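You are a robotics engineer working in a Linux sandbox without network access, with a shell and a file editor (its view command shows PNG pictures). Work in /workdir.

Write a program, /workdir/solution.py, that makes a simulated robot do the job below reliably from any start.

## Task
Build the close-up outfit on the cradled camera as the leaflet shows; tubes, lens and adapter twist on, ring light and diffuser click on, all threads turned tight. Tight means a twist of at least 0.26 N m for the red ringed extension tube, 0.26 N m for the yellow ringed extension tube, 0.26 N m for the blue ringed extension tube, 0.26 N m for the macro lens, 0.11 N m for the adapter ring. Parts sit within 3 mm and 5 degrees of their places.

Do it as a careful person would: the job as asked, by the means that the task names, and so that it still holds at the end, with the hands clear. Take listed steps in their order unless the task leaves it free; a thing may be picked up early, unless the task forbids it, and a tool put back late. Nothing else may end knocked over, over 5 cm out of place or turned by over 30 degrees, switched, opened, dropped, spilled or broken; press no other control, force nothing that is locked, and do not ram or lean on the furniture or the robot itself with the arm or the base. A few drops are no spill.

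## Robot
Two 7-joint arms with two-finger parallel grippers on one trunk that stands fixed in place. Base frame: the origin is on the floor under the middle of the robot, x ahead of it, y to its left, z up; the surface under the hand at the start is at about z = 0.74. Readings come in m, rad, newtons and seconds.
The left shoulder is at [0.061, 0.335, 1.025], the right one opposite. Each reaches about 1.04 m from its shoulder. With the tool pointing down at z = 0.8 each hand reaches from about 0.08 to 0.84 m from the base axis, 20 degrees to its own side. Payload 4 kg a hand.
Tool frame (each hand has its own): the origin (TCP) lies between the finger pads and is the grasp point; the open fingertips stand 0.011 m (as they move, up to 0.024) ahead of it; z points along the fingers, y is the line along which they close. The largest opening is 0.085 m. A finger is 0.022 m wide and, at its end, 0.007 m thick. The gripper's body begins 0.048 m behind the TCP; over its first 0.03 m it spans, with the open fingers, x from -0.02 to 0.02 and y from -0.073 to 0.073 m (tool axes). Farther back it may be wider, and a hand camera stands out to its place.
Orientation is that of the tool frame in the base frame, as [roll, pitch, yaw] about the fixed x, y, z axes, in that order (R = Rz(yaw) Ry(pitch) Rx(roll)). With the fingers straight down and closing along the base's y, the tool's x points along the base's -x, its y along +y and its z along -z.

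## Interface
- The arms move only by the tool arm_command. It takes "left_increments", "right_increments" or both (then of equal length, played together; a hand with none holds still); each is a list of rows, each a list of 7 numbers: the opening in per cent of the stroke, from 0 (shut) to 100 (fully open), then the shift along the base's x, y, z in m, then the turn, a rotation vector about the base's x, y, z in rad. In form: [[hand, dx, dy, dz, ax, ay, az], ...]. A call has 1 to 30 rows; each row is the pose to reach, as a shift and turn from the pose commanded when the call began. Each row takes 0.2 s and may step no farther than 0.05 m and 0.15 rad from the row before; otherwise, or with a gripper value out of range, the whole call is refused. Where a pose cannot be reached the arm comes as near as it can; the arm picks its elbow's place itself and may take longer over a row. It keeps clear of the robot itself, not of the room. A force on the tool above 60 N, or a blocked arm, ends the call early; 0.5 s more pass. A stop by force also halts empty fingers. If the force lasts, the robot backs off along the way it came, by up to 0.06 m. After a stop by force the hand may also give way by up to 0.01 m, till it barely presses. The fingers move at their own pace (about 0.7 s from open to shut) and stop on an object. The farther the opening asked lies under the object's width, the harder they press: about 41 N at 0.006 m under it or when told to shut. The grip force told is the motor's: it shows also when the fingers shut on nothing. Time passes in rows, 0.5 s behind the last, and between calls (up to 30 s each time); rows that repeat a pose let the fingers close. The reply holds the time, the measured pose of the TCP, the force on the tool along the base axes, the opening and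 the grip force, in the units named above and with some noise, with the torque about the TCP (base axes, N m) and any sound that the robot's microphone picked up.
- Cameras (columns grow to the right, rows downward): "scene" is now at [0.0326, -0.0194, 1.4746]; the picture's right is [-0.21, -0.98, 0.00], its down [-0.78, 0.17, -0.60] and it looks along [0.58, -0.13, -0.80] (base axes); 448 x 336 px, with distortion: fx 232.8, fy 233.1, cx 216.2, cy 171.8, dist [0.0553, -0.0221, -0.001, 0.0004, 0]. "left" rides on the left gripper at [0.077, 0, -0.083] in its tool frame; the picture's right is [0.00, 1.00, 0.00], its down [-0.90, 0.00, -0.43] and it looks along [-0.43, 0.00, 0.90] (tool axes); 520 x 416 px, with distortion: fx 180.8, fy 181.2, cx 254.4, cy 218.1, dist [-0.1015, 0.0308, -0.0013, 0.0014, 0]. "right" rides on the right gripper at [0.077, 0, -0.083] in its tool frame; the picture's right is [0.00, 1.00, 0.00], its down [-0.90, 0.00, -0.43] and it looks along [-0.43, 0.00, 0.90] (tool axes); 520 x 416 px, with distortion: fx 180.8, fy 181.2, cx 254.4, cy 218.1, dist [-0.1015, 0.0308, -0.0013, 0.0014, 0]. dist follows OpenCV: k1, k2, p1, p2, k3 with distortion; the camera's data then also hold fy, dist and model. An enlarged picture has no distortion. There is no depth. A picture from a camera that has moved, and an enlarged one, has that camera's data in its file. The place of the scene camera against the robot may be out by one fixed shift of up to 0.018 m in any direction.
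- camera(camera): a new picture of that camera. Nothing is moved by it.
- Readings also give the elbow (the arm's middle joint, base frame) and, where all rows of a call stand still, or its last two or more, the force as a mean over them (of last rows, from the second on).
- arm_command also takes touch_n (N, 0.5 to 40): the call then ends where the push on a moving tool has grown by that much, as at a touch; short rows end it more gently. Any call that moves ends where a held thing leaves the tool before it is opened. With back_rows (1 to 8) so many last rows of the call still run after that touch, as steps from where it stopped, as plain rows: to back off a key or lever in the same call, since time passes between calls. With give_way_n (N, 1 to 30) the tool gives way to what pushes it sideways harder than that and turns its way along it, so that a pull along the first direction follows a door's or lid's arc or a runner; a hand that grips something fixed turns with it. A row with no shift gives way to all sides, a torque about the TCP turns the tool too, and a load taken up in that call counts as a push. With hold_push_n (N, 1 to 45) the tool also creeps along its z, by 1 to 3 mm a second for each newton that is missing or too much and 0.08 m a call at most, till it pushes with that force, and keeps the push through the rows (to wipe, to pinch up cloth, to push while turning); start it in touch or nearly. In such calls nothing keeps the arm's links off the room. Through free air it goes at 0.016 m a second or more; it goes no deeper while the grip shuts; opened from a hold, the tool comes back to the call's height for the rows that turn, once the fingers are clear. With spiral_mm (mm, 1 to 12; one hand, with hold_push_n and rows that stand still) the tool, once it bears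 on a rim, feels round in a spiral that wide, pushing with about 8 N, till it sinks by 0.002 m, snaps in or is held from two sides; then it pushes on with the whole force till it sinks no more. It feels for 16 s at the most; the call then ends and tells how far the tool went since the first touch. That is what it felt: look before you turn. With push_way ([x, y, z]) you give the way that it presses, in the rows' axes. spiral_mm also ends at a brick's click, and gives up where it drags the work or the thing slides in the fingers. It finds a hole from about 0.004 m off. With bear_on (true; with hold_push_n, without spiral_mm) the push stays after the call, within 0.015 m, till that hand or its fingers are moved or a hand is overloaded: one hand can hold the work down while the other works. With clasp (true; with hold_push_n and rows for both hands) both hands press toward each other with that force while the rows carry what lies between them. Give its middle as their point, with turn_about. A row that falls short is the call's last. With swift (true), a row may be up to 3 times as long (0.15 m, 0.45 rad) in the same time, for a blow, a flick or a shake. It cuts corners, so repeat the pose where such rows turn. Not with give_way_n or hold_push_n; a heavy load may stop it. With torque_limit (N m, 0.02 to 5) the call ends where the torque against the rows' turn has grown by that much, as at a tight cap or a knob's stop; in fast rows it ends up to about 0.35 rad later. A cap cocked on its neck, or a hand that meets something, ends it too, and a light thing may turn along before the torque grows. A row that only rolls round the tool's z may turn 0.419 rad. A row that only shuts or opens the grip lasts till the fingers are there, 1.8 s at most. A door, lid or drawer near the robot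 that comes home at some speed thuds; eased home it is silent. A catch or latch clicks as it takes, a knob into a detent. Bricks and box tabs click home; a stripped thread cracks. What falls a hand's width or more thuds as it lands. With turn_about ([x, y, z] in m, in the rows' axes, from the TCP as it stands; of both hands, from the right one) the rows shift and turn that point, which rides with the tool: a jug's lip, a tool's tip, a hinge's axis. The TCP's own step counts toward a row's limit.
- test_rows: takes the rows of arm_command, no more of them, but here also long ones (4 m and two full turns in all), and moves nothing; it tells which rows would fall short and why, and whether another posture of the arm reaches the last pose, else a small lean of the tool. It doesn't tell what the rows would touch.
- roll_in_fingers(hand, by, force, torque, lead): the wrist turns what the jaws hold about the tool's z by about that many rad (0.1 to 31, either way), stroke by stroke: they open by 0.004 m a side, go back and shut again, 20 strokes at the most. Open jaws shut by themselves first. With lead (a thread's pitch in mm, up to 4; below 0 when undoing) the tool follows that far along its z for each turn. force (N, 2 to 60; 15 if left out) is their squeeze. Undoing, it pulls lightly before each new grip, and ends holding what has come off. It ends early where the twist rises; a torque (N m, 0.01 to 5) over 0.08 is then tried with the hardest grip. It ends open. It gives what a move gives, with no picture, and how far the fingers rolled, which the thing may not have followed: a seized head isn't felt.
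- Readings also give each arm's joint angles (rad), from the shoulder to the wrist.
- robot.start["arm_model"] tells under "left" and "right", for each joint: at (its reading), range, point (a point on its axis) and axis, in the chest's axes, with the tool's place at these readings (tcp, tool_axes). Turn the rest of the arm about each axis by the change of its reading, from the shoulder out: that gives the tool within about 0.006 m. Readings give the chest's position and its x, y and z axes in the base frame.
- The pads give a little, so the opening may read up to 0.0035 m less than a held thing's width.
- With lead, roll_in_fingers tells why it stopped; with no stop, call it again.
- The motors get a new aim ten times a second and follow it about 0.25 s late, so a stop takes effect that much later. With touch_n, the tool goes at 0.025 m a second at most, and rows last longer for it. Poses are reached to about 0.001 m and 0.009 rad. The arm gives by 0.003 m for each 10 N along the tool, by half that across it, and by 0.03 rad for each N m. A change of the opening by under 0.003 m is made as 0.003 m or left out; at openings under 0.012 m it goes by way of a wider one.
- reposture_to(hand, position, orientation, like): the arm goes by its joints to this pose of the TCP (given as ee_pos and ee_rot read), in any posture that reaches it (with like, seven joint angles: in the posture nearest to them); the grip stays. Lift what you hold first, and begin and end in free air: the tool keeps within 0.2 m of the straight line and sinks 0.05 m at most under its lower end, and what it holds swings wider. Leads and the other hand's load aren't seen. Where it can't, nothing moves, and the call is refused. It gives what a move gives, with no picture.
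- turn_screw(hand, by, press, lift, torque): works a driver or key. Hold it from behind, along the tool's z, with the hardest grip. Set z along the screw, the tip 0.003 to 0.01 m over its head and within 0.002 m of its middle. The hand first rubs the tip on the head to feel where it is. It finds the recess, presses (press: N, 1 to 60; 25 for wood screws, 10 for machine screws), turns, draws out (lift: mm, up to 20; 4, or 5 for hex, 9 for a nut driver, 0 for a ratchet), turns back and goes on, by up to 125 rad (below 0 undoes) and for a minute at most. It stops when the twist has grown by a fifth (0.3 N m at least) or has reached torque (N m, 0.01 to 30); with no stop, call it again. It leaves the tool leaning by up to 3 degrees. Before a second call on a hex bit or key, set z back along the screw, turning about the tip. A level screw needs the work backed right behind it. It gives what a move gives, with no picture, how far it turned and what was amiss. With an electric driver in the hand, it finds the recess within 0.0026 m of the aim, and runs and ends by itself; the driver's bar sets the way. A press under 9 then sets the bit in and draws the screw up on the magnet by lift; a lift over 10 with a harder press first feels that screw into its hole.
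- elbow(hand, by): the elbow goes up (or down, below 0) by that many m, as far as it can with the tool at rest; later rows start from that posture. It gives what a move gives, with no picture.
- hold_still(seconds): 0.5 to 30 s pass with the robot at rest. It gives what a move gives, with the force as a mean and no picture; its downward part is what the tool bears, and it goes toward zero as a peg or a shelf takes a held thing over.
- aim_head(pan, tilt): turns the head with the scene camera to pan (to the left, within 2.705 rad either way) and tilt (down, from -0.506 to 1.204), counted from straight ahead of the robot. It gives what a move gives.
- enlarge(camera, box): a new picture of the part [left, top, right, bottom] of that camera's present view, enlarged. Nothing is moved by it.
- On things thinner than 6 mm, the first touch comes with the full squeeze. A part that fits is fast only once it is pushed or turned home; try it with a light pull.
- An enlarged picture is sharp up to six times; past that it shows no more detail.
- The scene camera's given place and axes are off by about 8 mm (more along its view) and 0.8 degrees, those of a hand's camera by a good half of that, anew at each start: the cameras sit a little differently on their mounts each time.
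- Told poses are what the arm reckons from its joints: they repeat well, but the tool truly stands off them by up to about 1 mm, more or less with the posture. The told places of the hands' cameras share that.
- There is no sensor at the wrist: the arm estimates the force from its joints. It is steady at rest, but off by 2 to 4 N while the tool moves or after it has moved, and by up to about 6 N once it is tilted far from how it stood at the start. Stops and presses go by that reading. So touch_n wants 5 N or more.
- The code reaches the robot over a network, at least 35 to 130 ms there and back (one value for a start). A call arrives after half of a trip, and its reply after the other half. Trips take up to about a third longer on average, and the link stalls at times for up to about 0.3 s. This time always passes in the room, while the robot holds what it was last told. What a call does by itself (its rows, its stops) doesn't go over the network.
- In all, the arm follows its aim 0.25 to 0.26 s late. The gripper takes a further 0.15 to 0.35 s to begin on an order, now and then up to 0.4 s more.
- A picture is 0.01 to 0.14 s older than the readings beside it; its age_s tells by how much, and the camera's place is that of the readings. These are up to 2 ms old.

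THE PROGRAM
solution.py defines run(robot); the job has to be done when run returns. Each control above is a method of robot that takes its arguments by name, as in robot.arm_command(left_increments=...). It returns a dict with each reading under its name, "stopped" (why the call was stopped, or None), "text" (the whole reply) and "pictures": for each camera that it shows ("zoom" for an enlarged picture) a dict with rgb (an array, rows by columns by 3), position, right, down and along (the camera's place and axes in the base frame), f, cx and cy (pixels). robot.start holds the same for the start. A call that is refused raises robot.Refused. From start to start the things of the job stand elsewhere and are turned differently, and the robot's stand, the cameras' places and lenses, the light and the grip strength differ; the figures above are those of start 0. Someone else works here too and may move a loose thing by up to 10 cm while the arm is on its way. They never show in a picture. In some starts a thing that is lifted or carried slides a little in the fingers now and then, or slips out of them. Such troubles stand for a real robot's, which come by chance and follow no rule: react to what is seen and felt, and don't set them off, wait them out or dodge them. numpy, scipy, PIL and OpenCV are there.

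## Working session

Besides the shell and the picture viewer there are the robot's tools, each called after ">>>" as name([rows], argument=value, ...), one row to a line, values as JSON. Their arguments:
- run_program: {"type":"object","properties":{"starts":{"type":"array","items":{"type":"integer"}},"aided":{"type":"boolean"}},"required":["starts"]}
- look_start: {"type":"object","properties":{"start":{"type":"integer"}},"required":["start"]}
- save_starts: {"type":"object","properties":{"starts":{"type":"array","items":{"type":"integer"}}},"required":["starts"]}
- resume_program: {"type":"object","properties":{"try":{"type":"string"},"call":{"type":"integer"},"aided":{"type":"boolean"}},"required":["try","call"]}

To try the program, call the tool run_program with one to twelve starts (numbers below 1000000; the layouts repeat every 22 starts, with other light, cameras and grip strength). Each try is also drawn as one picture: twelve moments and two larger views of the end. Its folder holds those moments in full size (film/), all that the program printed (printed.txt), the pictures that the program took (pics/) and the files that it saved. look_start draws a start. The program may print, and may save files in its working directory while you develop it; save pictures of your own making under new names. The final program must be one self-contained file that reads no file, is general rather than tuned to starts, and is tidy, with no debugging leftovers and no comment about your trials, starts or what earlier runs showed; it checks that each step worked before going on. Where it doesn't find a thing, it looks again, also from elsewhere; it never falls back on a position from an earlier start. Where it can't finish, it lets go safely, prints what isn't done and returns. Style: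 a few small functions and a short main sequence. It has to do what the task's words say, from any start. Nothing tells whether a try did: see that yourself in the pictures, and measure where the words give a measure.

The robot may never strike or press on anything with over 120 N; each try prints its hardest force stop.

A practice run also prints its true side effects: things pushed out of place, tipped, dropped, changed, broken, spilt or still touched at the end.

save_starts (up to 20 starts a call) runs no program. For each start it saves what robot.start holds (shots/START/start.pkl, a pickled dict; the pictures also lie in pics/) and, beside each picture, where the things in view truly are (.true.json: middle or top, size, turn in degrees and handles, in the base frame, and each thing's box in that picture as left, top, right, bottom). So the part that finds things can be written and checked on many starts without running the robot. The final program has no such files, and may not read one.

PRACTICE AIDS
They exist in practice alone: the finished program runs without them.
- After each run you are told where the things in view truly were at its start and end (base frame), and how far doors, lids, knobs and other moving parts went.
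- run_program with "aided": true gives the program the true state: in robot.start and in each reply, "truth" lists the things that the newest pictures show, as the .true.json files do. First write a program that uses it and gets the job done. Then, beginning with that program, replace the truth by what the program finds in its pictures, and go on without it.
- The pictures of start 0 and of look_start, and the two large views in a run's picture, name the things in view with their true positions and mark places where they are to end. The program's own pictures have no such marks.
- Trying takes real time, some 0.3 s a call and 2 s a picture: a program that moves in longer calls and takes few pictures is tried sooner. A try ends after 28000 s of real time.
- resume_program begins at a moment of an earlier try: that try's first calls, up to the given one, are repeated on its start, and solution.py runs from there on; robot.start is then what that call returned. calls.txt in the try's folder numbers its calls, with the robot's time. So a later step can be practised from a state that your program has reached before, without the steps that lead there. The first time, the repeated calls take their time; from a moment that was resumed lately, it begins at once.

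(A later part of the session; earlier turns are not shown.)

>>> run_program(starts=[0,7,11,13,15,5], aided=true)

```text
start 0: the program ran to its end; ended at 70 s after 51 calls; force stops 0; side effects: none; picture: runs/014_start0/film.png
truly, at the start (base frame, m): red ringed extension tube middle [0.48, 0.113, 0.765], turned 39.0 degrees; yellow ringed extension tube middle [0.618, 0.034, 0.76], turned -62.0 degrees; blue ringed extension tube middle [0.634, -0.054, 0.757], turned -79.0 degrees; macro lens middle [0.452, 0.019, 0.778], turned -100.0 degrees; adapter ring middle [0.645, -0.14, 0.758], turned -90.0 degrees; ring light middle [0.664, -0.334, 0.755], turned 107.0 degrees; diffuser ring middle [0.727, -0.18, 0.756], turned -90.0 degrees; cradled camera body middle [0.547, -0.115, 0.774], turned -90.0 degrees; close-up work board middle [0.615, -0.115, 0.755], turned -90.0 degrees; blue plug middle [0.499, 0.36, 0.746], turned -90.0 degrees; red plug middle [0.499, 0.4, 0.746], turned -90.0 degrees; blue lead middle [0.67, 0.36, 0.743]
truly, at the end (base frame, m): red ringed extension tube middle [0.48, 0.113, 0.765], turned 39.0 degrees; yellow ringed extension tube middle [0.618, 0.034, 0.76], turned -62.0 degrees; blue ringed extension tube middle [0.634, -0.054, 0.757], turned -79.0 degrees; macro lens middle [0.452, 0.019, 0.778], turned -100.0 degrees; adapter ring middle [0.645, -0.14, 0.758], turned -90.0 degrees; ring light middle [0.664, -0.334, 0.755], turned 107.0 degrees; diffuser ring middle [0.727, -0.18, 0.756], turned -90.0 degrees; cradled camera body middle [0.547, -0.115, 0.774], turned -90.0 degrees; close-up work board middle [0.615, -0.115, 0.755], turned -90.0 degrees; red plug middle [0.499, 0.4, 0.746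], turned -90.0 degrees; blue plug middle [0.499, 0.36, 0.746], turned -90.0 degrees; blue lead middle [0.67, 0.36, 0.743]
4, -0.141, 2.08, 0.157, 0.295, 0.482] []
[arm_ r] t=21.7 p=[ 0.5469 -0.1517  0.8642] ang=[ 0.424  0.081 -2.903] F=[-0.8, 0.3, -0.7] w=0.0852 q=[-0.065, 0.724, -0.269, 1.553, -0.319, 0.927, 0.297] []
[arm_ r] t=23.9 p=[ 0.5401 -0.1192  0.8424] ang=[-0.002 -0.001 -3.594] F=[0.7, -1.3, -1.2] w=0.0852 q=[0.524, 0.714, 0.183, 1.518, -0.147, 0.923, -0.747] []
[arm_ r] t=26.2 p=[0.4793 0.1133 0.8652] ang=[-0.003  0.003 -2.599] F=[0.4, -0.7, -1.4] w=0.0852 q=[0.784, 0.873, -0.061, 1.096, 0.051, 1.18, -0.3] []
[arm_ r] t=30.2 p=[0.4806 0.1135 0.8661] ang=[-0.002 -0.001 -1.004] F=[0.3, -0.2, -1.3] w=0.0852 q=[0.623, 0.913, -0.429, 1.087, 0.361, 1.211, 1.11] []
[arm_ r] t=33.5 p=[0.6182 0.0333 0.8524] ang=[-0.001 -0.    -2.605] F=[-1.1, -0.5, -1.5] w=0.0852 q=[0.55, 1.038, -0.079, 0.784, 0.07, 1.323, -0.068] []
[arm_ r] t=36.8 p=[0.6172 0.0337 0.8516] ang=[ 0.001 -0.001 -0.997] F=[1.0, -0.1, -1.0] w=0.0852 q=[0.454, 1.063, -0.379, 0.787, 0.339, 1.335, 1.419] []
[arm_ r] t=40.1 p=[ 0.6349 -0.0535  0.8507] ang=[ 0.007 -0.001 -2.601] F=[1.7, 1.2, -0.4] w=0.0852 q=[0.417, 0.951, -0.065, 0.977, 0.051, 1.211, 0.07] []
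[arm_ r] t=43.3 p=[ 0.6336 -0.0546  0.8501] ang=[-0.002 -0.008 -0.999] F=[0.8, 0.1, -0.3] w=0.0852 q=[0.286, 0.984, -0.407, 0.981, 0.363, 1.234, 1.499] []
[arm_ r] t=46.5 p=[ 0.7274 -0.1795  0.8506] ang=[ 0.002 -0.001 -2.604] F=[-1.3, -1.1, -1.4] w=0.0852 q=[0.194, 1.101, -0.087, 0.651, 0.077, 1.391, 0.29] []
[arm_ r] t=49.8 p=[ 0.7261 -0.1799  0.8484] ang=[ 0.001 -0.001 -0.995] F=[-0.4, -0.3, -0.6] w=0.0852 q=[0.124, 1.121, -0.349, 0.658, 0.316, 1.396, 1.81] []
[arm_ r] t=53.2 p=[ 0.6458 -0.1403  0.8512] ang=[ 0.002 -0.002 -2.603] F=[0.8, 0.2, -1.7] w=0.0852 q=[0.297, 0.894, -0.033, 1.096, 0.026, 1.148, 0.211] []
[arm_ r] t=56.6 p=[ 0.6447 -0.1396  0.8499] ang=[-0.  0. -1.] F=[-0.1, 0.0, -0.5] w=0.0852 q=[0.134, 0.935, -0.407, 1.089, 0.351, 1.182, 1.62] []
[arm_ r] t=59.8 p=[ 0.6636 -0.3345  0.8489] ang=[-0.004  0.003 -2.605] F=[-0.2, 1.2, -0.8] w=0.0852 q=[-0.028, 0.873, -0.042, 1.15, 0.04, 1.124, 0.522] []
[arm_ r] t=63.1 p=[ 0.6642 -0.3335  0.8512] ang=[-0.001 -0.    -0.993] F=[0.2, 0.0, -1.8] w=0.0852 q=[-0.204, 0.913, -0.429, 1.141, 0.368, 1.159, 1.929] []
[arm_ r] t=66.4 p=[0.4527 0.0187 0.8872] ang=[-0.001 -0.002 -2.602] F=[1.5, -1.4, -1.3] w=0.0852 q=[0.7, 0.654, -0.042, 1.461, 0.031, 1.026, -0.211] []
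[arm_ r] t=69.6 p=[0.452  0.019  0.8883] ang=[ 0.004  0.001 -1.001] F=[1.0, -0.6, -0.5] w=0.0852 q=[0.469, 0.7, -0.44, 1.449, 0.316, 1.063, 1.169] []

start 7: the program ran to its end; ended at 65 s after 51 calls; force stops 0; side effects: none; picture: runs/014_start7/film.png
truly, at the start (base frame, m): red ringed extension tube middle [0.505, 0.118, 0.768], turned 87.0 degrees; yellow ringed extension tube middle [0.623, 0.151, 0.759], turned -68.0 degrees; blue ringed extension tube middle [0.63, 0.009, 0.757], turned -11.0 degrees; macro lens middle [0.496, -0.327, 0.77], turned -71.0 degrees; adapter ring middle [0.645, -0.09, 0.758], turned -90.0 degrees; ring light middle [0.683, -0.274, 0.756], turned 114.0 degrees; diffuser ring middle [0.727, -0.13, 0.756], turned -90.0 degrees; blue plug middle [0.499, 0.41, 0.746], turned -90.0 degrees; red plug middle [0.499, 0.45, 0.746], turned -90.0 degrees; blue lead middle [0.67, 0.41, 0.743]; cradled camera body middle [0.547, -0.065, 0.774], turned -90.0 degrees; red lead middle [0.67, 0.45, 0.743]; close-up work board middle [0.615, -0.065, 0.755], turned -90.0 degrees
truly, at the end (base frame, m): red ringed extension tube middle [0.505, 0.118, 0.768], turned 87.0 degrees; yellow ringed extension tube middle [0.623, 0.151, 0.759], turned -68.0 degrees; blue ringed extension tube middle [0.63, 0.009, 0.757], turned -11.0 degrees; macro lens middle [0.496, -0.327, 0.77], turned -71.0 degrees; adapter ring middle [0.645, -0.09, 0.758], turned -90.0 degrees; ring light middle [0.683, -0.274, 0.756], turned 114.0 degrees; diffuser ring middle [0.727, -0.13, 0.756], turned -90.0 degrees; white plug middle [0.5, -0.53, 0.745], turned -90.0 degrees; green plug middle [0.497, -0.564, 0.746], turned -90.0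 degrees; cradled camera body middle [0.547, -0.065, 0.774], turned -90.0 degrees; white lead middle [0.67, -0.53, 0.743]; yellow plug middle [0.489, -0.601, 0.747], turned -90.0 degrees; close-up work board middle [0.615, -0.065, 0.755], turned -90.0 degrees; green lead middle [0.67, -0.565, 0.743]; red plug middle [0.499, 0.45, 0.746], turned -90.0 degrees; yellow lead middle [0.67, -0.6, 0.743]
, 0.391, -0.122, 2.012, 0.178, 0.323, 0.379] []
[arm_ r] t=18.6 p=[ 0.549  -0.1019  0.864 ] ang=[ 0.416  0.12  -2.899] F=[0.7, 0.4, 0.3] w=0.0852 q=[0.042, 0.764, -0.26, 1.47, -0.309, 0.97, 0.192] []
[arm_ r] t=20.6 p=[ 0.5406 -0.0689  0.8414] ang=[ 0.004 -0.005 -3.603] F=[0.5, 1.9, 2.1] w=0.0852 q=[0.6, 0.754, 0.185, 1.436, -0.155, 0.958, -0.836] []
[arm_ r] t=22.7 p=[0.5049 0.1174 0.8689] ang=[-0.005 -0.002 -2.601] F=[-0.1, -0.2, 1.2] w=0.0852 q=[0.768, 0.922, -0.049, 0.977, 0.047, 1.246, -0.272] []
[arm_ r] t=25.9 p=[0.5047 0.1184 0.8686] ang=[-0.004 -0.003 -0.999] F=[1.9, 1.7, -0.3] w=0.0852 q=[0.632, 0.956, -0.398, 0.972, 0.344, 1.271, 1.168] []
[arm_ r] t=29.2 p=[0.6168 0.1458 0.8506] ang=[ 0.068 -0.077 -2.598] F=[1.2, 0.0, 1.6] w=0.0852 q=[0.686, 1.176, -0.089, 0.49, 0.084, 1.375, -0.183] []
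[arm_ r] t=32.4 p=[0.6168 0.1458 0.8505] ang=[ 0.067 -0.075 -1.001] F=[1.7, 0.3, 0.6] w=0.0852 q=[0.648, 1.192, -0.286, 0.476, 0.271, 1.391, 1.363] []
[arm_ r] t=35.6 p=[0.6307 0.009  0.8507] ang=[-0.002  0.    -2.602] F=[1.2, 1.2, 0.7] w=0.0852 q=[0.524, 1.028, -0.033, 0.808, 0.031, 1.306, -0.01] []
[arm_ r] t=38.8 p=[0.6294 0.0093 0.8501] ang=[-0.001  0.001 -0.997] F=[-0.7, -0.3, 1.1] w=0.0852 q=[0.421, 1.054, -0.344, 0.803, 0.307, 1.325, 1.471] []
[arm_ r] t=42.1 p=[ 0.7271 -0.1307  0.8491] ang=[ 0.002  0.004 -2.604] F=[1.6, 1.6, 0.4] w=0.0852 q=[0.272, 1.157, -0.061, 0.531, 0.054, 1.457, 0.234] []
[arm_ r] t=45.4 p=[ 0.7263 -0.1293  0.8502] ang=[ 0.004 -0.006 -0.995] F=[0.7, 0.9, -0.1] w=0.0852 q=[0.223, 1.157, -0.286, 0.555, 0.262, 1.443, 1.773] []
[arm_ r] t=48.6 p=[ 0.6461 -0.0902  0.851 ] ang=[ 0.007 -0.001 -2.61 ] F=[3.1, 0.9, 1.8] w=0.0852 q=[0.384, 0.935, 0.003, 1.007, -0.009, 1.194, 0.154] []
[arm_ r] t=51.8 p=[ 0.6448 -0.0898  0.8498] ang=[-0.002 -0.006 -0.997] F=[0.9, 0.8, 0.9] w=0.0852 q=[0.244, 0.967, -0.354, 1.002, 0.314, 1.216, 1.581] []
[arm_ r] t=55.0 p=[ 0.6829 -0.2744  0.8497] ang=[ 0.008 -0.    -2.603] F=[2.2, 1.7, 1.4] w=0.0852 q=[0.079, 0.922, -0.014, 1.044, 0.003, 1.178, 0.452] []
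[arm_ r] t=58.1 p=[ 0.6833 -0.2744  0.8502] ang=[ 0.    -0.004 -0.993] F=[1.5, 2.0, 0.9] w=0.0852 q=[-0.073, 0.953, -0.379, 1.037, 0.33, 1.201, 1.873] []
[arm_ r] t=61.3 p=[ 0.4955 -0.3263  0.8803] ang=[-0.001 -0.006 -2.604] F=[1.7, 0.8, 2.1] w=0.0852 q=[-0.003, 0.489, -0.012, 1.801, 0.009, 0.848, 0.524] []
[arm_ r] t=64.5 p=[ 0.4957 -0.3269  0.8798] ang=[-0.008 -0.004 -0.997] F=[1.7, 0.9, 1.1] w=0.0852 q=[-0.276, 0.532, -0.415, 1.785, 0.279, 0.878, 1.878] []

start 11: the program ran to its end; ended at 67 s after 51 calls; force stops 0; side effects: none; picture: runs/014_start11/film.png
truly, at the start (base frame, m): red ringed extension tube middle [0.61, 0.177, 0.76], turned -77.0 degrees; yellow ringed extension tube middle [0.625, 0.09, 0.76], turned -3.0 degrees; blue ringed extension tube middle [0.678, 0.01, 0.757], turned 85.0 degrees; macro lens middle [0.437, -0.212, 0.775], turned 59.0 degrees; adapter ring middle [0.645, -0.09, 0.758], turned -90.0 degrees; ring light middle [0.665, -0.26, 0.756], turned 122.0 degrees; diffuser ring middle [0.727, -0.13, 0.756], turned -90.0 degrees; cradled camera body middle [0.547, -0.065, 0.774], turned -90.0 degrees; close-up work board middle [0.615, -0.065, 0.755], turned -90.0 degrees; blue plug middle [0.5, 0.41, 0.746], turned -90.0 degrees
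truly, at the end (base frame, m): red ringed extension tube middle [0.61, 0.177, 0.76], turned -77.0 degrees; yellow ringed extension tube middle [0.625, 0.09, 0.76], turned -3.0 degrees; blue ringed extension tube middle [0.678, 0.01, 0.757], turned 85.0 degrees; macro lens middle [0.437, -0.212, 0.775], turned 59.0 degrees; adapter ring middle [0.645, -0.09, 0.758], turned -90.0 degrees; ring light middle [0.665, -0.26, 0.756], turned 122.0 degrees; diffuser ring middle [0.727, -0.13, 0.756], turned -90.0 degrees; cradled camera body middle [0.547, -0.065, 0.774], turned -90.0 degrees; close-up work board middle [0.615, -0.065, 0.755], turned -90.0 degrees; white plug middle [0.5, -0.53, 0.745], turned -90.0 degrees; red plug middle [0.5, 0.45, 0.746], turned -90.0 degrees; blue plug middle [0.5, 0.41, 0.746], turned -90.0 degrees; green plug middle [0.497, -0.564, 0.746], turned -90.0 degrees; yellow plug middle [0.489, -0.601, 0.747], turned -90.0 degrees; white lead middle [0.67, -0.53, 0.743]; green lead middle [0.67, -0.565, 0.743]
=0.0852 q=[0.384, 0.393, -0.145, 2.012, 0.18, 0.319, 0.386] []
[arm_ r] t=19.3 p=[ 0.549  -0.1022  0.8639] ang=[ 0.416  0.121 -2.903] F=[1.4, 0.1, 0.3] w=0.0852 q=[0.037, 0.766, -0.271, 1.468, -0.3, 0.97, 0.178] []
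[arm_ r] t=21.5 p=[ 0.5403 -0.0682  0.8416] ang=[ 0.005 -0.002 -3.597] F=[0.9, 0.9, 1.4] w=0.0852 q=[0.593, 0.756, 0.173, 1.431, -0.147, 0.963, -0.84] []
[arm_ r] t=23.8 p=[0.6011 0.1678 0.8592] ang=[ 0.093 -0.114 -2.602] F=[0.5, -0.8, -0.8] w=0.0852 q=[0.738, 1.119, -0.031, 0.592, 0.04, 1.283, -0.218] []
[arm_ r] t=27.1 p=[0.6007 0.1693 0.8603] ang=[ 0.1   -0.106 -0.994] F=[0.9, 0.1, 0.9] w=0.0852 q=[0.677, 1.14, -0.272, 0.569, 0.26, 1.306, 1.319] []
[arm_ r] t=30.3 p=[0.6257 0.0895 0.8527] ang=[-0.002  0.001 -2.606] F=[0.9, 1.8, 0.5] w=0.0852 q=[0.627, 1.197, -0.052, 0.429, 0.049, 1.518, -0.112] []
[arm_ r] t=34.3 p=[0.6241 0.0914 0.8521] ang=[ 0.003  0.003 -1.004] F=[0.9, 0.1, 1.5] w=0.0852 q=[0.593, 1.204, -0.239, 0.433, 0.22, 1.518, 1.443] []
[arm_ r] t=37.8 p=[0.6789 0.0101 0.8498] ang=[ 0.002 -0.004 -2.597] F=[0.9, 0.8, 0.3] w=0.0852 q=[0.49, 1.196, -0.049, 0.442, 0.045, 1.503, 0.031] []
[arm_ r] t=41.0 p=[0.678  0.0099 0.8503] ang=[-0.003 -0.004 -1.002] F=[0.9, 0.1, 0.4] w=0.0852 q=[0.461, 1.204, -0.227, 0.438, 0.216, 1.51, 1.583] []
[arm_ r] t=44.3 p=[ 0.7263 -0.1299  0.8501] ang=[ 0.005  0.006 -2.601] F=[0.2, 1.9, 0.2] w=0.0852 q=[0.281, 1.154, -0.024, 0.532, 0.016, 1.459, 0.248] []
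[arm_ r] t=47.5 p=[ 0.7268 -0.1304  0.8493] ang=[ 0.005 -0.004 -1.001] F=[1.0, 1.1, 0.5] w=0.0852 q=[0.229, 1.155, -0.255, 0.553, 0.23, 1.442, 1.782] []
[arm_ r] t=50.8 p=[ 0.645  -0.09    0.8505] ang=[ 0.001  0.001 -2.601] F=[1.1, -0.1, 0.8] w=0.0852 q=[0.401, 0.937, 0.037, 1.002, -0.033, 1.203, 0.173] []
[arm_ r] t=54.1 p=[ 0.645  -0.0901  0.8496] ang=[-0.002 -0.001 -0.995] F=[0.5, 1.1, -0.3] w=0.0852 q=[0.255, 0.965, -0.326, 0.995, 0.286, 1.22, 1.6] []
[arm_ r] t=57.3 p=[ 0.665  -0.2597  0.8498] ang=[ 0.005  0.003 -2.602] F=[1.3, 1.0, 0.3] w=0.0852 q=[0.134, 0.881, 0.051, 1.126, -0.049, 1.138, 0.459] []
[arm_ r] t=60.6 p=[ 0.6656 -0.2606  0.8501] ang=[ 0.006 -0.006 -0.999] F=[1.1, 1.5, 0.1] w=0.0852 q=[-0.047, 0.906, -0.34, 1.129, 0.286, 1.143, 1.855] []
[arm_ r] t=63.9 p=[ 0.4365 -0.2116  0.8847] ang=[ 0.004  0.005 -2.608] F=[1.2, 0.6, 0.2] w=0.0852 q=[0.318, 0.408, 0.026, 1.922, -0.019, 0.815, 0.253] []
[arm_ r] t=67.1 p=[ 0.4372 -0.2114  0.8852] ang=[ 0.001 -0.001 -0.992] F=[1.1, 0.6, 0.2] w=0.0852 q=[0.03, 0.44, -0.37, 1.913, 0.211, 0.826, 1.639] []

start 13: the program ran to its end; ended at 64 s after 49 calls; force stops 0; side effects: none; picture: runs/014_start13/film.png
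truly, at the start (base frame, m): red ringed extension tube middle [0.629, 0.127, 0.768], turned -110.0 degrees; yellow ringed extension tube middle [0.721, 0.207, 0.758], turned 81.0 degrees; blue ringed extension tube middle [0.737, 0.109, 0.757], turned -160.0 degrees; macro lens middle [0.508, -0.155, 0.778], turned -62.0 degrees; adapter ring middle [0.696, 0.022, 0.758], turned -76.0 degrees; ring light middle [0.686, -0.232, 0.755], turned 95.0 degrees; diffuser ring middle [0.755, -0.084, 0.756], turned 10.0 degrees; cradled camera body middle [0.597, -0.015, 0.774], turned -90.0 degrees; close-up work board middle [0.665, -0.015, 0.755], turned -90.0 degrees
truly, at the end (base frame, m): red ringed extension tube middle [0.629, 0.127, 0.768], turned -110.0 degrees; yellow ringed extension tube middle [0.721, 0.207, 0.758], turned 81.0 degrees; blue ringed extension tube middle [0.737, 0.109, 0.757], turned -160.0 degrees; macro lens middle [0.508, -0.155, 0.778], turned -62.0 degrees; adapter ring middle [0.696, 0.022, 0.758], turned -76.0 degrees; ring light middle [0.686, -0.232, 0.755], turned 95.0 degrees; diffuser ring middle [0.755, -0.084, 0.756], turned 10.0 degrees; cradled camera body middle [0.597, -0.015, 0.774], turned -90.0 degrees; close-up work board middle [0.665, -0.015, 0.755], turned -90.0 degrees; white plug middle [0.55, -0.48, 0.745], turned -90.0 degrees; green plug middle [0.547, -0.514, 0.746], turned -90.0 degrees; blue plug middle [0.55, 0.46, 0.746], turned -90.0 degrees; red plug middle [0.55, 0.5, 0.746], turned -90.0 degrees; white lead middle [0.72, -0.48, 0.743]; yellow plug middle [0.539, -0.551, 0.747], turned -90.0 degrees; green lead middle [0.72, -0.515, 0.743]
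904, 0.878, 0.223, 1.196, 0.29, 1.098, 1.049] []
[arm_ r] t=17.9 p=[ 0.5464 -0.0438  0.9014] ang=[ 0.208 -0.367 -2.105] F=[1.7, 1.8, -1.5] w=0.0851 q=[0.632, 0.504, 0.14, 1.799, -0.154, 0.424, 0.639] []
[arm_ r] t=20.2 p=[ 0.6005 -0.0515  0.863 ] ang=[ 0.41   0.132 -2.901] F=[1.8, 1.5, -2.3] w=0.0851 q=[0.311, 0.878, 0.103, 1.19, -0.557, 1.171, 0.244] []
[arm_ r] t=22.4 p=[ 0.5908 -0.0184  0.8425] ang=[ 0.004 -0.007 -3.6  ] F=[0.0, -0.8, -0.3] w=0.0851 q=[0.744, 0.923, 0.471, 1.131, -0.405, 1.164, -0.738] []
[arm_ r] t=24.7 p=[0.6223 0.1221 0.8671] ang=[ 0.055 -0.074 -2.594] F=[2.0, 1.1, -1.5] w=0.0851 q=[0.738, 1.126, 0.264, 0.55, -0.243, 1.389, -0.056] []
[arm_ r] t=28.4 p=[0.6231 0.1218 0.869 ] ang=[ 0.065 -0.073 -1.004] F=[0.8, -0.3, -2.3] w=0.0851 q=[0.684, 1.121, 0.047, 0.546, -0.049, 1.377, 1.48] []
[arm_ r] t=31.8 p=[0.6969 0.1882 0.8502] ang=[ 0.249 -0.311 -2.598] F=[-0.1, 1.4, -2.8] w=0.0851 q=[0.74, 1.187, 0.255, 0.541, -0.271, 1.031, -0.054] []
[arm_ r] t=33.1 p=[0.72   0.0981 0.8501] ang=[ 0.139 -0.207 -2.595] F=[0.6, 1.3, -0.5] w=0.0851 q=[0.614, 1.223, 0.246, 0.405, -0.251, 1.274, 0.031] []
[arm_ r] t=36.5 p=[0.7206 0.0975 0.8501] ang=[ 0.136 -0.208 -1.006] F=[2.2, 2.1, -1.6] w=0.0851 q=[0.59, 1.23, 0.105, 0.386, -0.106, 1.279, 1.588] []
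[arm_ r] t=40.0 p=[ 0.7474 -0.0867  0.849 ] ang=[ 0.032 -0.095 -2.6  ] F=[2.7, 2.3, -0.7] w=0.0851 q=[0.403, 1.161, 0.283, 0.534, -0.267, 1.367, 0.283] []
[arm_ r] t=43.3 p=[ 0.748  -0.0862  0.8502] ang=[ 0.032 -0.092 -0.996] F=[1.7, 2.8, -2.4] w=0.0851 q=[0.36, 1.166, 0.091, 0.506, -0.086, 1.374, 1.831] []
[arm_ r] t=46.6 p=[0.6918 0.0193 0.8507] ang=[ 0.016 -0.045 -2.61 ] F=[-0.8, 0.1, 0.0] w=0.0851 q=[0.559, 1.206, 0.284, 0.415, -0.26, 1.487, 0.087] []
[arm_ r] t=50.1 p=[0.6933 0.0201 0.8492] ang=[ 0.025 -0.038 -0.993] F=[2.8, 0.7, -1.4] w=0.0851 q=[0.524, 1.22, 0.14, 0.382, -0.136, 1.497, 1.676] []
[arm_ r] t=53.4 p=[ 0.6852 -0.2313  0.8501] ang=[ 0.002 -0.001 -2.603] F=[2.7, 1.1, -0.2] w=0.0851 q=[0.325, 0.956, 0.414, 1.012, -0.356, 1.234, 0.583] []
[arm_ r] t=56.8 p=[ 0.6859 -0.2321  0.8499] ang=[ 0.001 -0.007 -1.001] F=[1.5, 0.9, -3.3] w=0.0851 q=[0.175, 0.934, 0.051, 1.012, -0.044, 1.189, 2.014] []
[arm_ r] t=60.1 p=[ 0.5084 -0.1555  0.8881] ang=[ 0.003  0.002 -2.601] F=[2.2, 1.1, -1.3] w=0.0851 q=[0.677, 0.593, 0.482, 1.639, -0.319, 0.99, 0.454] []
[arm_ r] t=63.5 p=[ 0.5077 -0.1544  0.8884] ang=[-0.003  0.    -0.995] F=[2.8, 0.4, -0.6] w=0.0851 q=[0.4, 0.564, 0.042, 1.627, -0.026, 0.953, 1.798] []

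start 15: the program ran to its end; ended at 64 s after 49 calls; force stops 0; side effects: none; picture: runs/014_start15/film.png
truly, at the start (base frame, m): red ringed extension tube middle [0.504, 0.081, 0.768], turned -114.0 degrees; yellow ringed extension tube middle [0.735, 0.062, 0.76], turned -5.0 degrees; blue ringed extension tube middle [0.743, 0.154, 0.755], turned 120.0 degrees; macro lens middle [0.476, -0.262, 0.778], turned 23.0 degrees; adapter ring middle [0.736, -0.02, 0.758], turned 94.0 degrees; ring light middle [0.664, -0.27, 0.756], turned -148.0 degrees; diffuser ring middle [0.727, -0.13, 0.756], turned -90.0 degrees; cradled camera body middle [0.547, -0.065, 0.774], turned -90.0 degrees; blue plug middle [0.499, 0.41, 0.746], turned -90.0 degrees; red plug middle [0.499, 0.45, 0.746], turned -90.0 degrees; close-up work board middle [0.615, -0.065, 0.755], turned -90.0 degrees; blue lead middle [0.67, 0.41, 0.743]; red lead middle [0.67, 0.45, 0.743]
truly, at the end (base frame, m): red ringed extension tube middle [0.504, 0.081, 0.768], turned -114.0 degrees; yellow ringed extension tube middle [0.735, 0.062, 0.76], turned -5.0 degrees; blue ringed extension tube middle [0.743, 0.154, 0.755], turned 120.0 degrees; macro lens middle [0.476, -0.262, 0.778], turned 23.0 degrees; adapter ring middle [0.736, -0.02, 0.758], turned 94.0 degrees; ring light middle [0.664, -0.27, 0.756], turned -148.0 degrees; diffuser ring middle [0.727, -0.13, 0.756], turned -90.0 degrees; cradled camera body middle [0.547, -0.065, 0.774], turned -90.0 degrees; close-up work board middle [0.615, -0.065, 0.755], turned -90.0 degrees; white plug middle [0.5, -0.53, 0.745], turned -90.0 degrees; green plug middle [0.497, -0.564, 0.746], turned -90.0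 degrees; red plug middle [0.499, 0.45, 0.746], turned -90.0 degrees; blue plug middle [0.499, 0.41, 0.746], turned -90.0 degrees; white lead middle [0.67, -0.53, 0.743]; yellow plug middle [0.489, -0.601, 0.747], turned -90.0 degrees; green lead middle [0.67, -0.565, 0.743]
96, 1.471, 0.585, 1.054, 0.792] []
[arm_ r] t=17.4 p=[ 0.4961 -0.0921  0.9013] ang=[ 0.204 -0.376 -2.1  ] F=[0.4, -0.9, 0.9] w=0.0853 q=[0.382, 0.389, -0.147, 2.019, 0.194, 0.314, 0.363] []
[arm_ r] t=19.7 p=[ 0.5497 -0.1017  0.864 ] ang=[ 0.415  0.124 -2.897] F=[-0.8, 1.6, 0.8] w=0.0853 q=[0.047, 0.768, -0.253, 1.461, -0.312, 0.979, 0.195] []
[arm_ r] t=21.9 p=[ 0.5399 -0.0694  0.8417] ang=[ 0.004 -0.004 -3.603] F=[-1.0, 0.0, 1.7] w=0.0853 q=[0.604, 0.754, 0.19, 1.438, -0.161, 0.96, -0.833] []
[arm_ r] t=24.2 p=[0.5036 0.0815 0.8676] ang=[-0.007 -0.001 -2.597] F=[0.8, -0.6, 0.5] w=0.0853 q=[0.724, 0.857, -0.052, 1.119, 0.049, 1.171, -0.234] []
[arm_ r] t=27.5 p=[0.5051 0.0811 0.8694] ang=[-0.001 -0.001 -1.001] F=[-1.3, -0.6, 2.2] w=0.0853 q=[0.552, 0.897, -0.429, 1.108, 0.358, 1.206, 1.178] []
[arm_ r] t=30.8 p=[0.7207 0.0539 0.85  ] ang=[ 0.103 -0.17  -2.604] F=[-1.2, 0.3, -0.7] w=0.0853 q=[0.503, 1.189, -0.096, 0.478, 0.091, 1.278, -0.009] []
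[arm_ r] t=34.3 p=[0.7215 0.0537 0.8517] ang=[ 0.105 -0.171 -0.994] F=[1.4, 0.8, 1.5] w=0.0853 q=[0.464, 1.203, -0.297, 0.466, 0.288, 1.292, 1.548] []
[arm_ r] t=37.7 p=[0.7203 0.1386 0.8484] ang=[ 0.204 -0.285 -2.604] F=[-0.4, -0.9, 1.1] w=0.0853 q=[0.597, 1.199, -0.079, 0.499, 0.077, 1.094, -0.098] []
[arm_ r] t=39.6 p=[ 0.7265 -0.1298  0.8521] ang=[ 0.004  0.    -2.596] F=[1.3, 1.4, 1.4] w=0.0853 q=[0.267, 1.15, -0.091, 0.536, 0.079, 1.456, 0.234] []
[arm_ r] t=43.0 p=[ 0.7273 -0.1303  0.8495] ang=[ 0.004 -0.006 -0.997] F=[0.6, -0.4, 0.9] w=0.0853 q=[0.216, 1.162, -0.312, 0.548, 0.286, 1.449, 1.768] []
[arm_ r] t=46.4 p=[ 0.7287 -0.0233  0.8499] ang=[ 0.042 -0.087 -2.605] F=[0.3, -1.3, 1.1] w=0.0853 q=[0.412, 1.203, -0.086, 0.431, 0.079, 1.412, 0.091] []
[arm_ r] t=50.0 p=[ 0.7293 -0.0235  0.8496] ang=[ 0.048 -0.091 -1.   ] F=[-0.2, 1.5, 2.5] w=0.0853 q=[0.374, 1.206, -0.272, 0.447, 0.257, 1.4, 1.651] []
[arm_ r] t=53.3 p=[ 0.6643 -0.2697  0.8504] ang=[ 0.002  0.004 -2.602] F=[1.0, 1.7, 1.9] w=0.0853 q=[0.089, 0.878, -0.014, 1.134, 0.009, 1.133, 0.436] []
[arm_ r] t=56.7 p=[ 0.6638 -0.27    0.8491] ang=[ 0.002 -0.003 -0.999] F=[0.8, -0.3, -0.2] w=0.0853 q=[-0.086, 0.915, -0.398, 1.134, 0.342, 1.152, 1.834] []
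[arm_ r] t=60.1 p=[ 0.4759 -0.2619  0.8893] ang=[-0.001  0.001 -2.599] F=[1.9, 0.2, 0.2] w=0.0853 q=[0.136, 0.452, -0.035, 1.827, 0.021, 0.864, 0.363] []
[arm_ r] t=63.5 p=[ 0.4755 -0.2621  0.8871] ang=[-0.001  0.001 -1.001] F=[0.7, 1.3, 0.6] w=0.0853 q=[-0.162, 0.503, -0.459, 1.82, 0.283, 0.885, 1.714] []

start 5: the program ran to its end; ended at 80 s after 51 calls; force stops 0; side effects: none; picture: runs/014_start5/film.png
truly, at the start (base frame, m): red ringed extension tube middle [0.551, -0.003, 0.768], turned 35.0 degrees; yellow ringed extension tube middle [0.806, -0.11, 0.76], turned -102.0 degrees; blue ringed extension tube middle [0.789, -0.359, 0.757], turned -116.0 degrees; macro lens middle [0.527, -0.353, 0.778], turned -101.0 degrees; adapter ring middle [0.695, -0.19, 0.758], turned -90.0 degrees; ring light middle [0.685, -0.364, 0.756], turned 79.0 degrees; diffuser ring middle [0.777, -0.23, 0.756], turned -90.0 degrees; blue plug middle [0.55, 0.31, 0.746], turned -90.0 degrees; cradled camera body middle [0.597, -0.165, 0.774], turned -90.0 degrees; red plug middle [0.55, 0.35, 0.746], turned -90.0 degrees; white plug middle [0.55, -0.63, 0.745], turned -90.0 degrees; blue lead middle [0.72, 0.31, 0.743]; close-up work board middle [0.665, -0.165, 0.755], turned -90.0 degrees; green plug middle [0.547, -0.664, 0.746], turned -90.0 degrees; red lead middle [0.72, 0.35, 0.743]; yellow plug middle [0.539, -0.701, 0.747], turned -90.0 degrees
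truly, at the end (base frame, m): red ringed extension tube middle [0.551, -0.003, 0.768], turned 35.0 degrees; yellow ringed extension tube middle [0.806, -0.11, 0.76], turned -102.0 degrees; blue ringed extension tube middle [0.789, -0.359, 0.757], turned -116.0 degrees; macro lens middle [0.527, -0.353, 0.778], turned -101.0 degrees; adapter ring middle [0.695, -0.19, 0.758], turned -90.0 degrees; ring light middle [0.685, -0.364, 0.756], turned 79.0 degrees; diffuser ring middle [0.777, -0.23, 0.756], turned -90.0 degrees; cradled camera body middle [0.597, -0.165, 0.774], turned -90.0 degrees; close-up work board middle [0.665, -0.165, 0.755], turned -90.0 degrees; white plug middle [0.55, -0.63, 0.745], turned -90.0 degrees; green plug middle [0.547, -0.664, 0.746], turned -90.0 degrees; white lead middle [0.72, -0.63, 0.743]; yellow plug middle [0.539, -0.701, 0.747], turned -90.0 degrees; red plug middle [0.55, 0.35, 0.746], turned -90.0 degrees; green lead middle [0.72, -0.665, 0.743]; blue plug middle [0.55, 0.31, 0.746], turned -90.0 degrees
76, 0.326, 0.586] []
[arm_ r] t=32.9 p=[ 0.5928 -0.2028  0.8638] ang=[ 0.432  0.04  -2.891] F=[-0.4, -0.2, 0.8] w=0.0853 q=[-0.161, 0.784, -0.271, 1.429, -0.291, 0.991, 0.379] []
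[arm_ r] t=35.1 p=[ 0.5902 -0.1692  0.8423] ang=[-0.003 -0.003 -3.605] F=[0.6, -1.8, 0.8] w=0.0853 q=[0.393, 0.77, 0.176, 1.398, -0.143, 0.984, -0.648] []
[arm_ r] t=37.4 p=[ 0.55   -0.0027  0.8675] ang=[-0.     0.003 -2.597] F=[-0.4, -0.1, 0.7] w=0.0853 q=[0.548, 0.82, -0.075, 1.197, 0.059, 1.129, -0.08] []
[arm_ r] t=40.7 p=[ 0.5515 -0.0027  0.8694] ang=[ 0.006 -0.005 -0.997] F=[0.9, 0.5, -0.3] w=0.0853 q=[0.363, 0.864, -0.463, 1.194, 0.377, 1.161, 1.314] []
[arm_ r] t=44.2 p=[ 0.7908 -0.1143  0.8505] ang=[ 0.062 -0.19  -2.601] F=[0.0, 0.7, 0.8] w=0.0853 q=[0.257, 1.176, -0.117, 0.508, 0.108, 1.26, 0.225] []
[arm_ r] t=47.5 p=[ 0.7911 -0.1157  0.8496] ang=[ 0.059 -0.19  -1.004] F=[0.9, 0.1, 0.9] w=0.0853 q=[0.216, 1.192, -0.316, 0.497, 0.307, 1.276, 1.77] []
[arm_ r] t=50.7 p=[ 0.785  -0.3583  0.8508] ang=[-0.    -0.047 -2.596] F=[0.7, -0.4, -0.3] w=0.0853 q=[-0.058, 1.234, -0.108, 0.358, 0.101, 1.506, 0.567] []
[arm_ r] t=54.0 p=[ 0.7845 -0.3591  0.85  ] ang=[-0.001 -0.05  -1.001] F=[0.3, 0.2, 0.3] w=0.0853 q=[-0.084, 1.232, -0.258, 0.379, 0.244, 1.492, 2.129] []
[arm_ r] t=57.2 p=[ 0.7728 -0.2304  0.8508] ang=[ 0.006 -0.049 -2.599] F=[1.1, -0.6, 0.5] w=0.0853 q=[0.126, 1.194, -0.063, 0.442, 0.061, 1.457, 0.389] []
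[arm_ r] t=60.5 p=[ 0.7734 -0.231   0.8494] ang=[ 0.005 -0.046 -1.005] F=[-0.1, 0.2, 0.2] w=0.0853 q=[0.093, 1.21, -0.244, 0.429, 0.234, 1.468, 1.943] []
[arm_ r] t=63.8 p=[ 0.6947 -0.1897  0.85  ] ang=[ 0.001  0.    -2.601] F=[-0.2, 0.3, 1.4] w=0.0853 q=[0.222, 0.986, 0.014, 0.899, -0.012, 1.257, 0.332] []
[arm_ r] t=67.1 p=[ 0.6952 -0.1897  0.8503] ang=[ 0.001 -0.007 -0.998] F=[1.1, -1.0, 0.6] w=0.0853 q=[0.096, 1.007, -0.325, 0.901, 0.288, 1.262, 1.782] []
[arm_ r] t=70.3 p=[ 0.6852 -0.3644  0.8501] ang=[ 0.005 -0.002 -2.599] F=[0.6, 1.3, 0.9] w=0.0853 q=[-0.058, 0.922, 0.003, 1.04, -0.009, 1.18, 0.607] []
[arm_ r] t=73.6 p=[ 0.6852 -0.3638  0.8501] ang=[ 0.002 -0.003 -1.002] F=[1.0, -0.2, 0.3] w=0.0853 q=[-0.209, 0.953, -0.361, 1.033, 0.312, 1.201, 2.018] []
[arm_ r] t=76.9 p=[ 0.5267 -0.3526  0.888 ] ang=[ 0.001  0.    -2.606] F=[1.4, 0.1, 0.3] w=0.0853 q=[-0.051, 0.538, 0.003, 1.676, -0.002, 0.927, 0.59] []
[arm_ r] t=80.2 p=[ 0.5272 -0.3534  0.8881] ang=[-0.007 -0.002 -0.992] F=[1.3, -0.1, 0.4] w=0.0853 q=[-0.328, 0.583, -0.429, 1.667, 0.293, 0.953, 1.943] []
```

```bash
cd /workdir; ls runs; grep -l "out of reach" runs/*/printed.txt
```

```text
002_start1
004_start0
005_start1
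006_start1
007_start1
008_start1
009_start21
010_start21
011_start21
012_start21
013_start21
014_start0
014_start11
014_start13
014_start15
014_start5
014_start7
runs/005_start1/printed.txt
runs/006_start1/printed.txt
runs/009_start21/printed.txt
runs/014_start0/printed.txt
runs/014_start11/printed.txt
runs/014_start13/printed.txt
runs/014_start15/printed.txt
runs/014_start5/printed.txt
runs/014_start7/printed.txt
```

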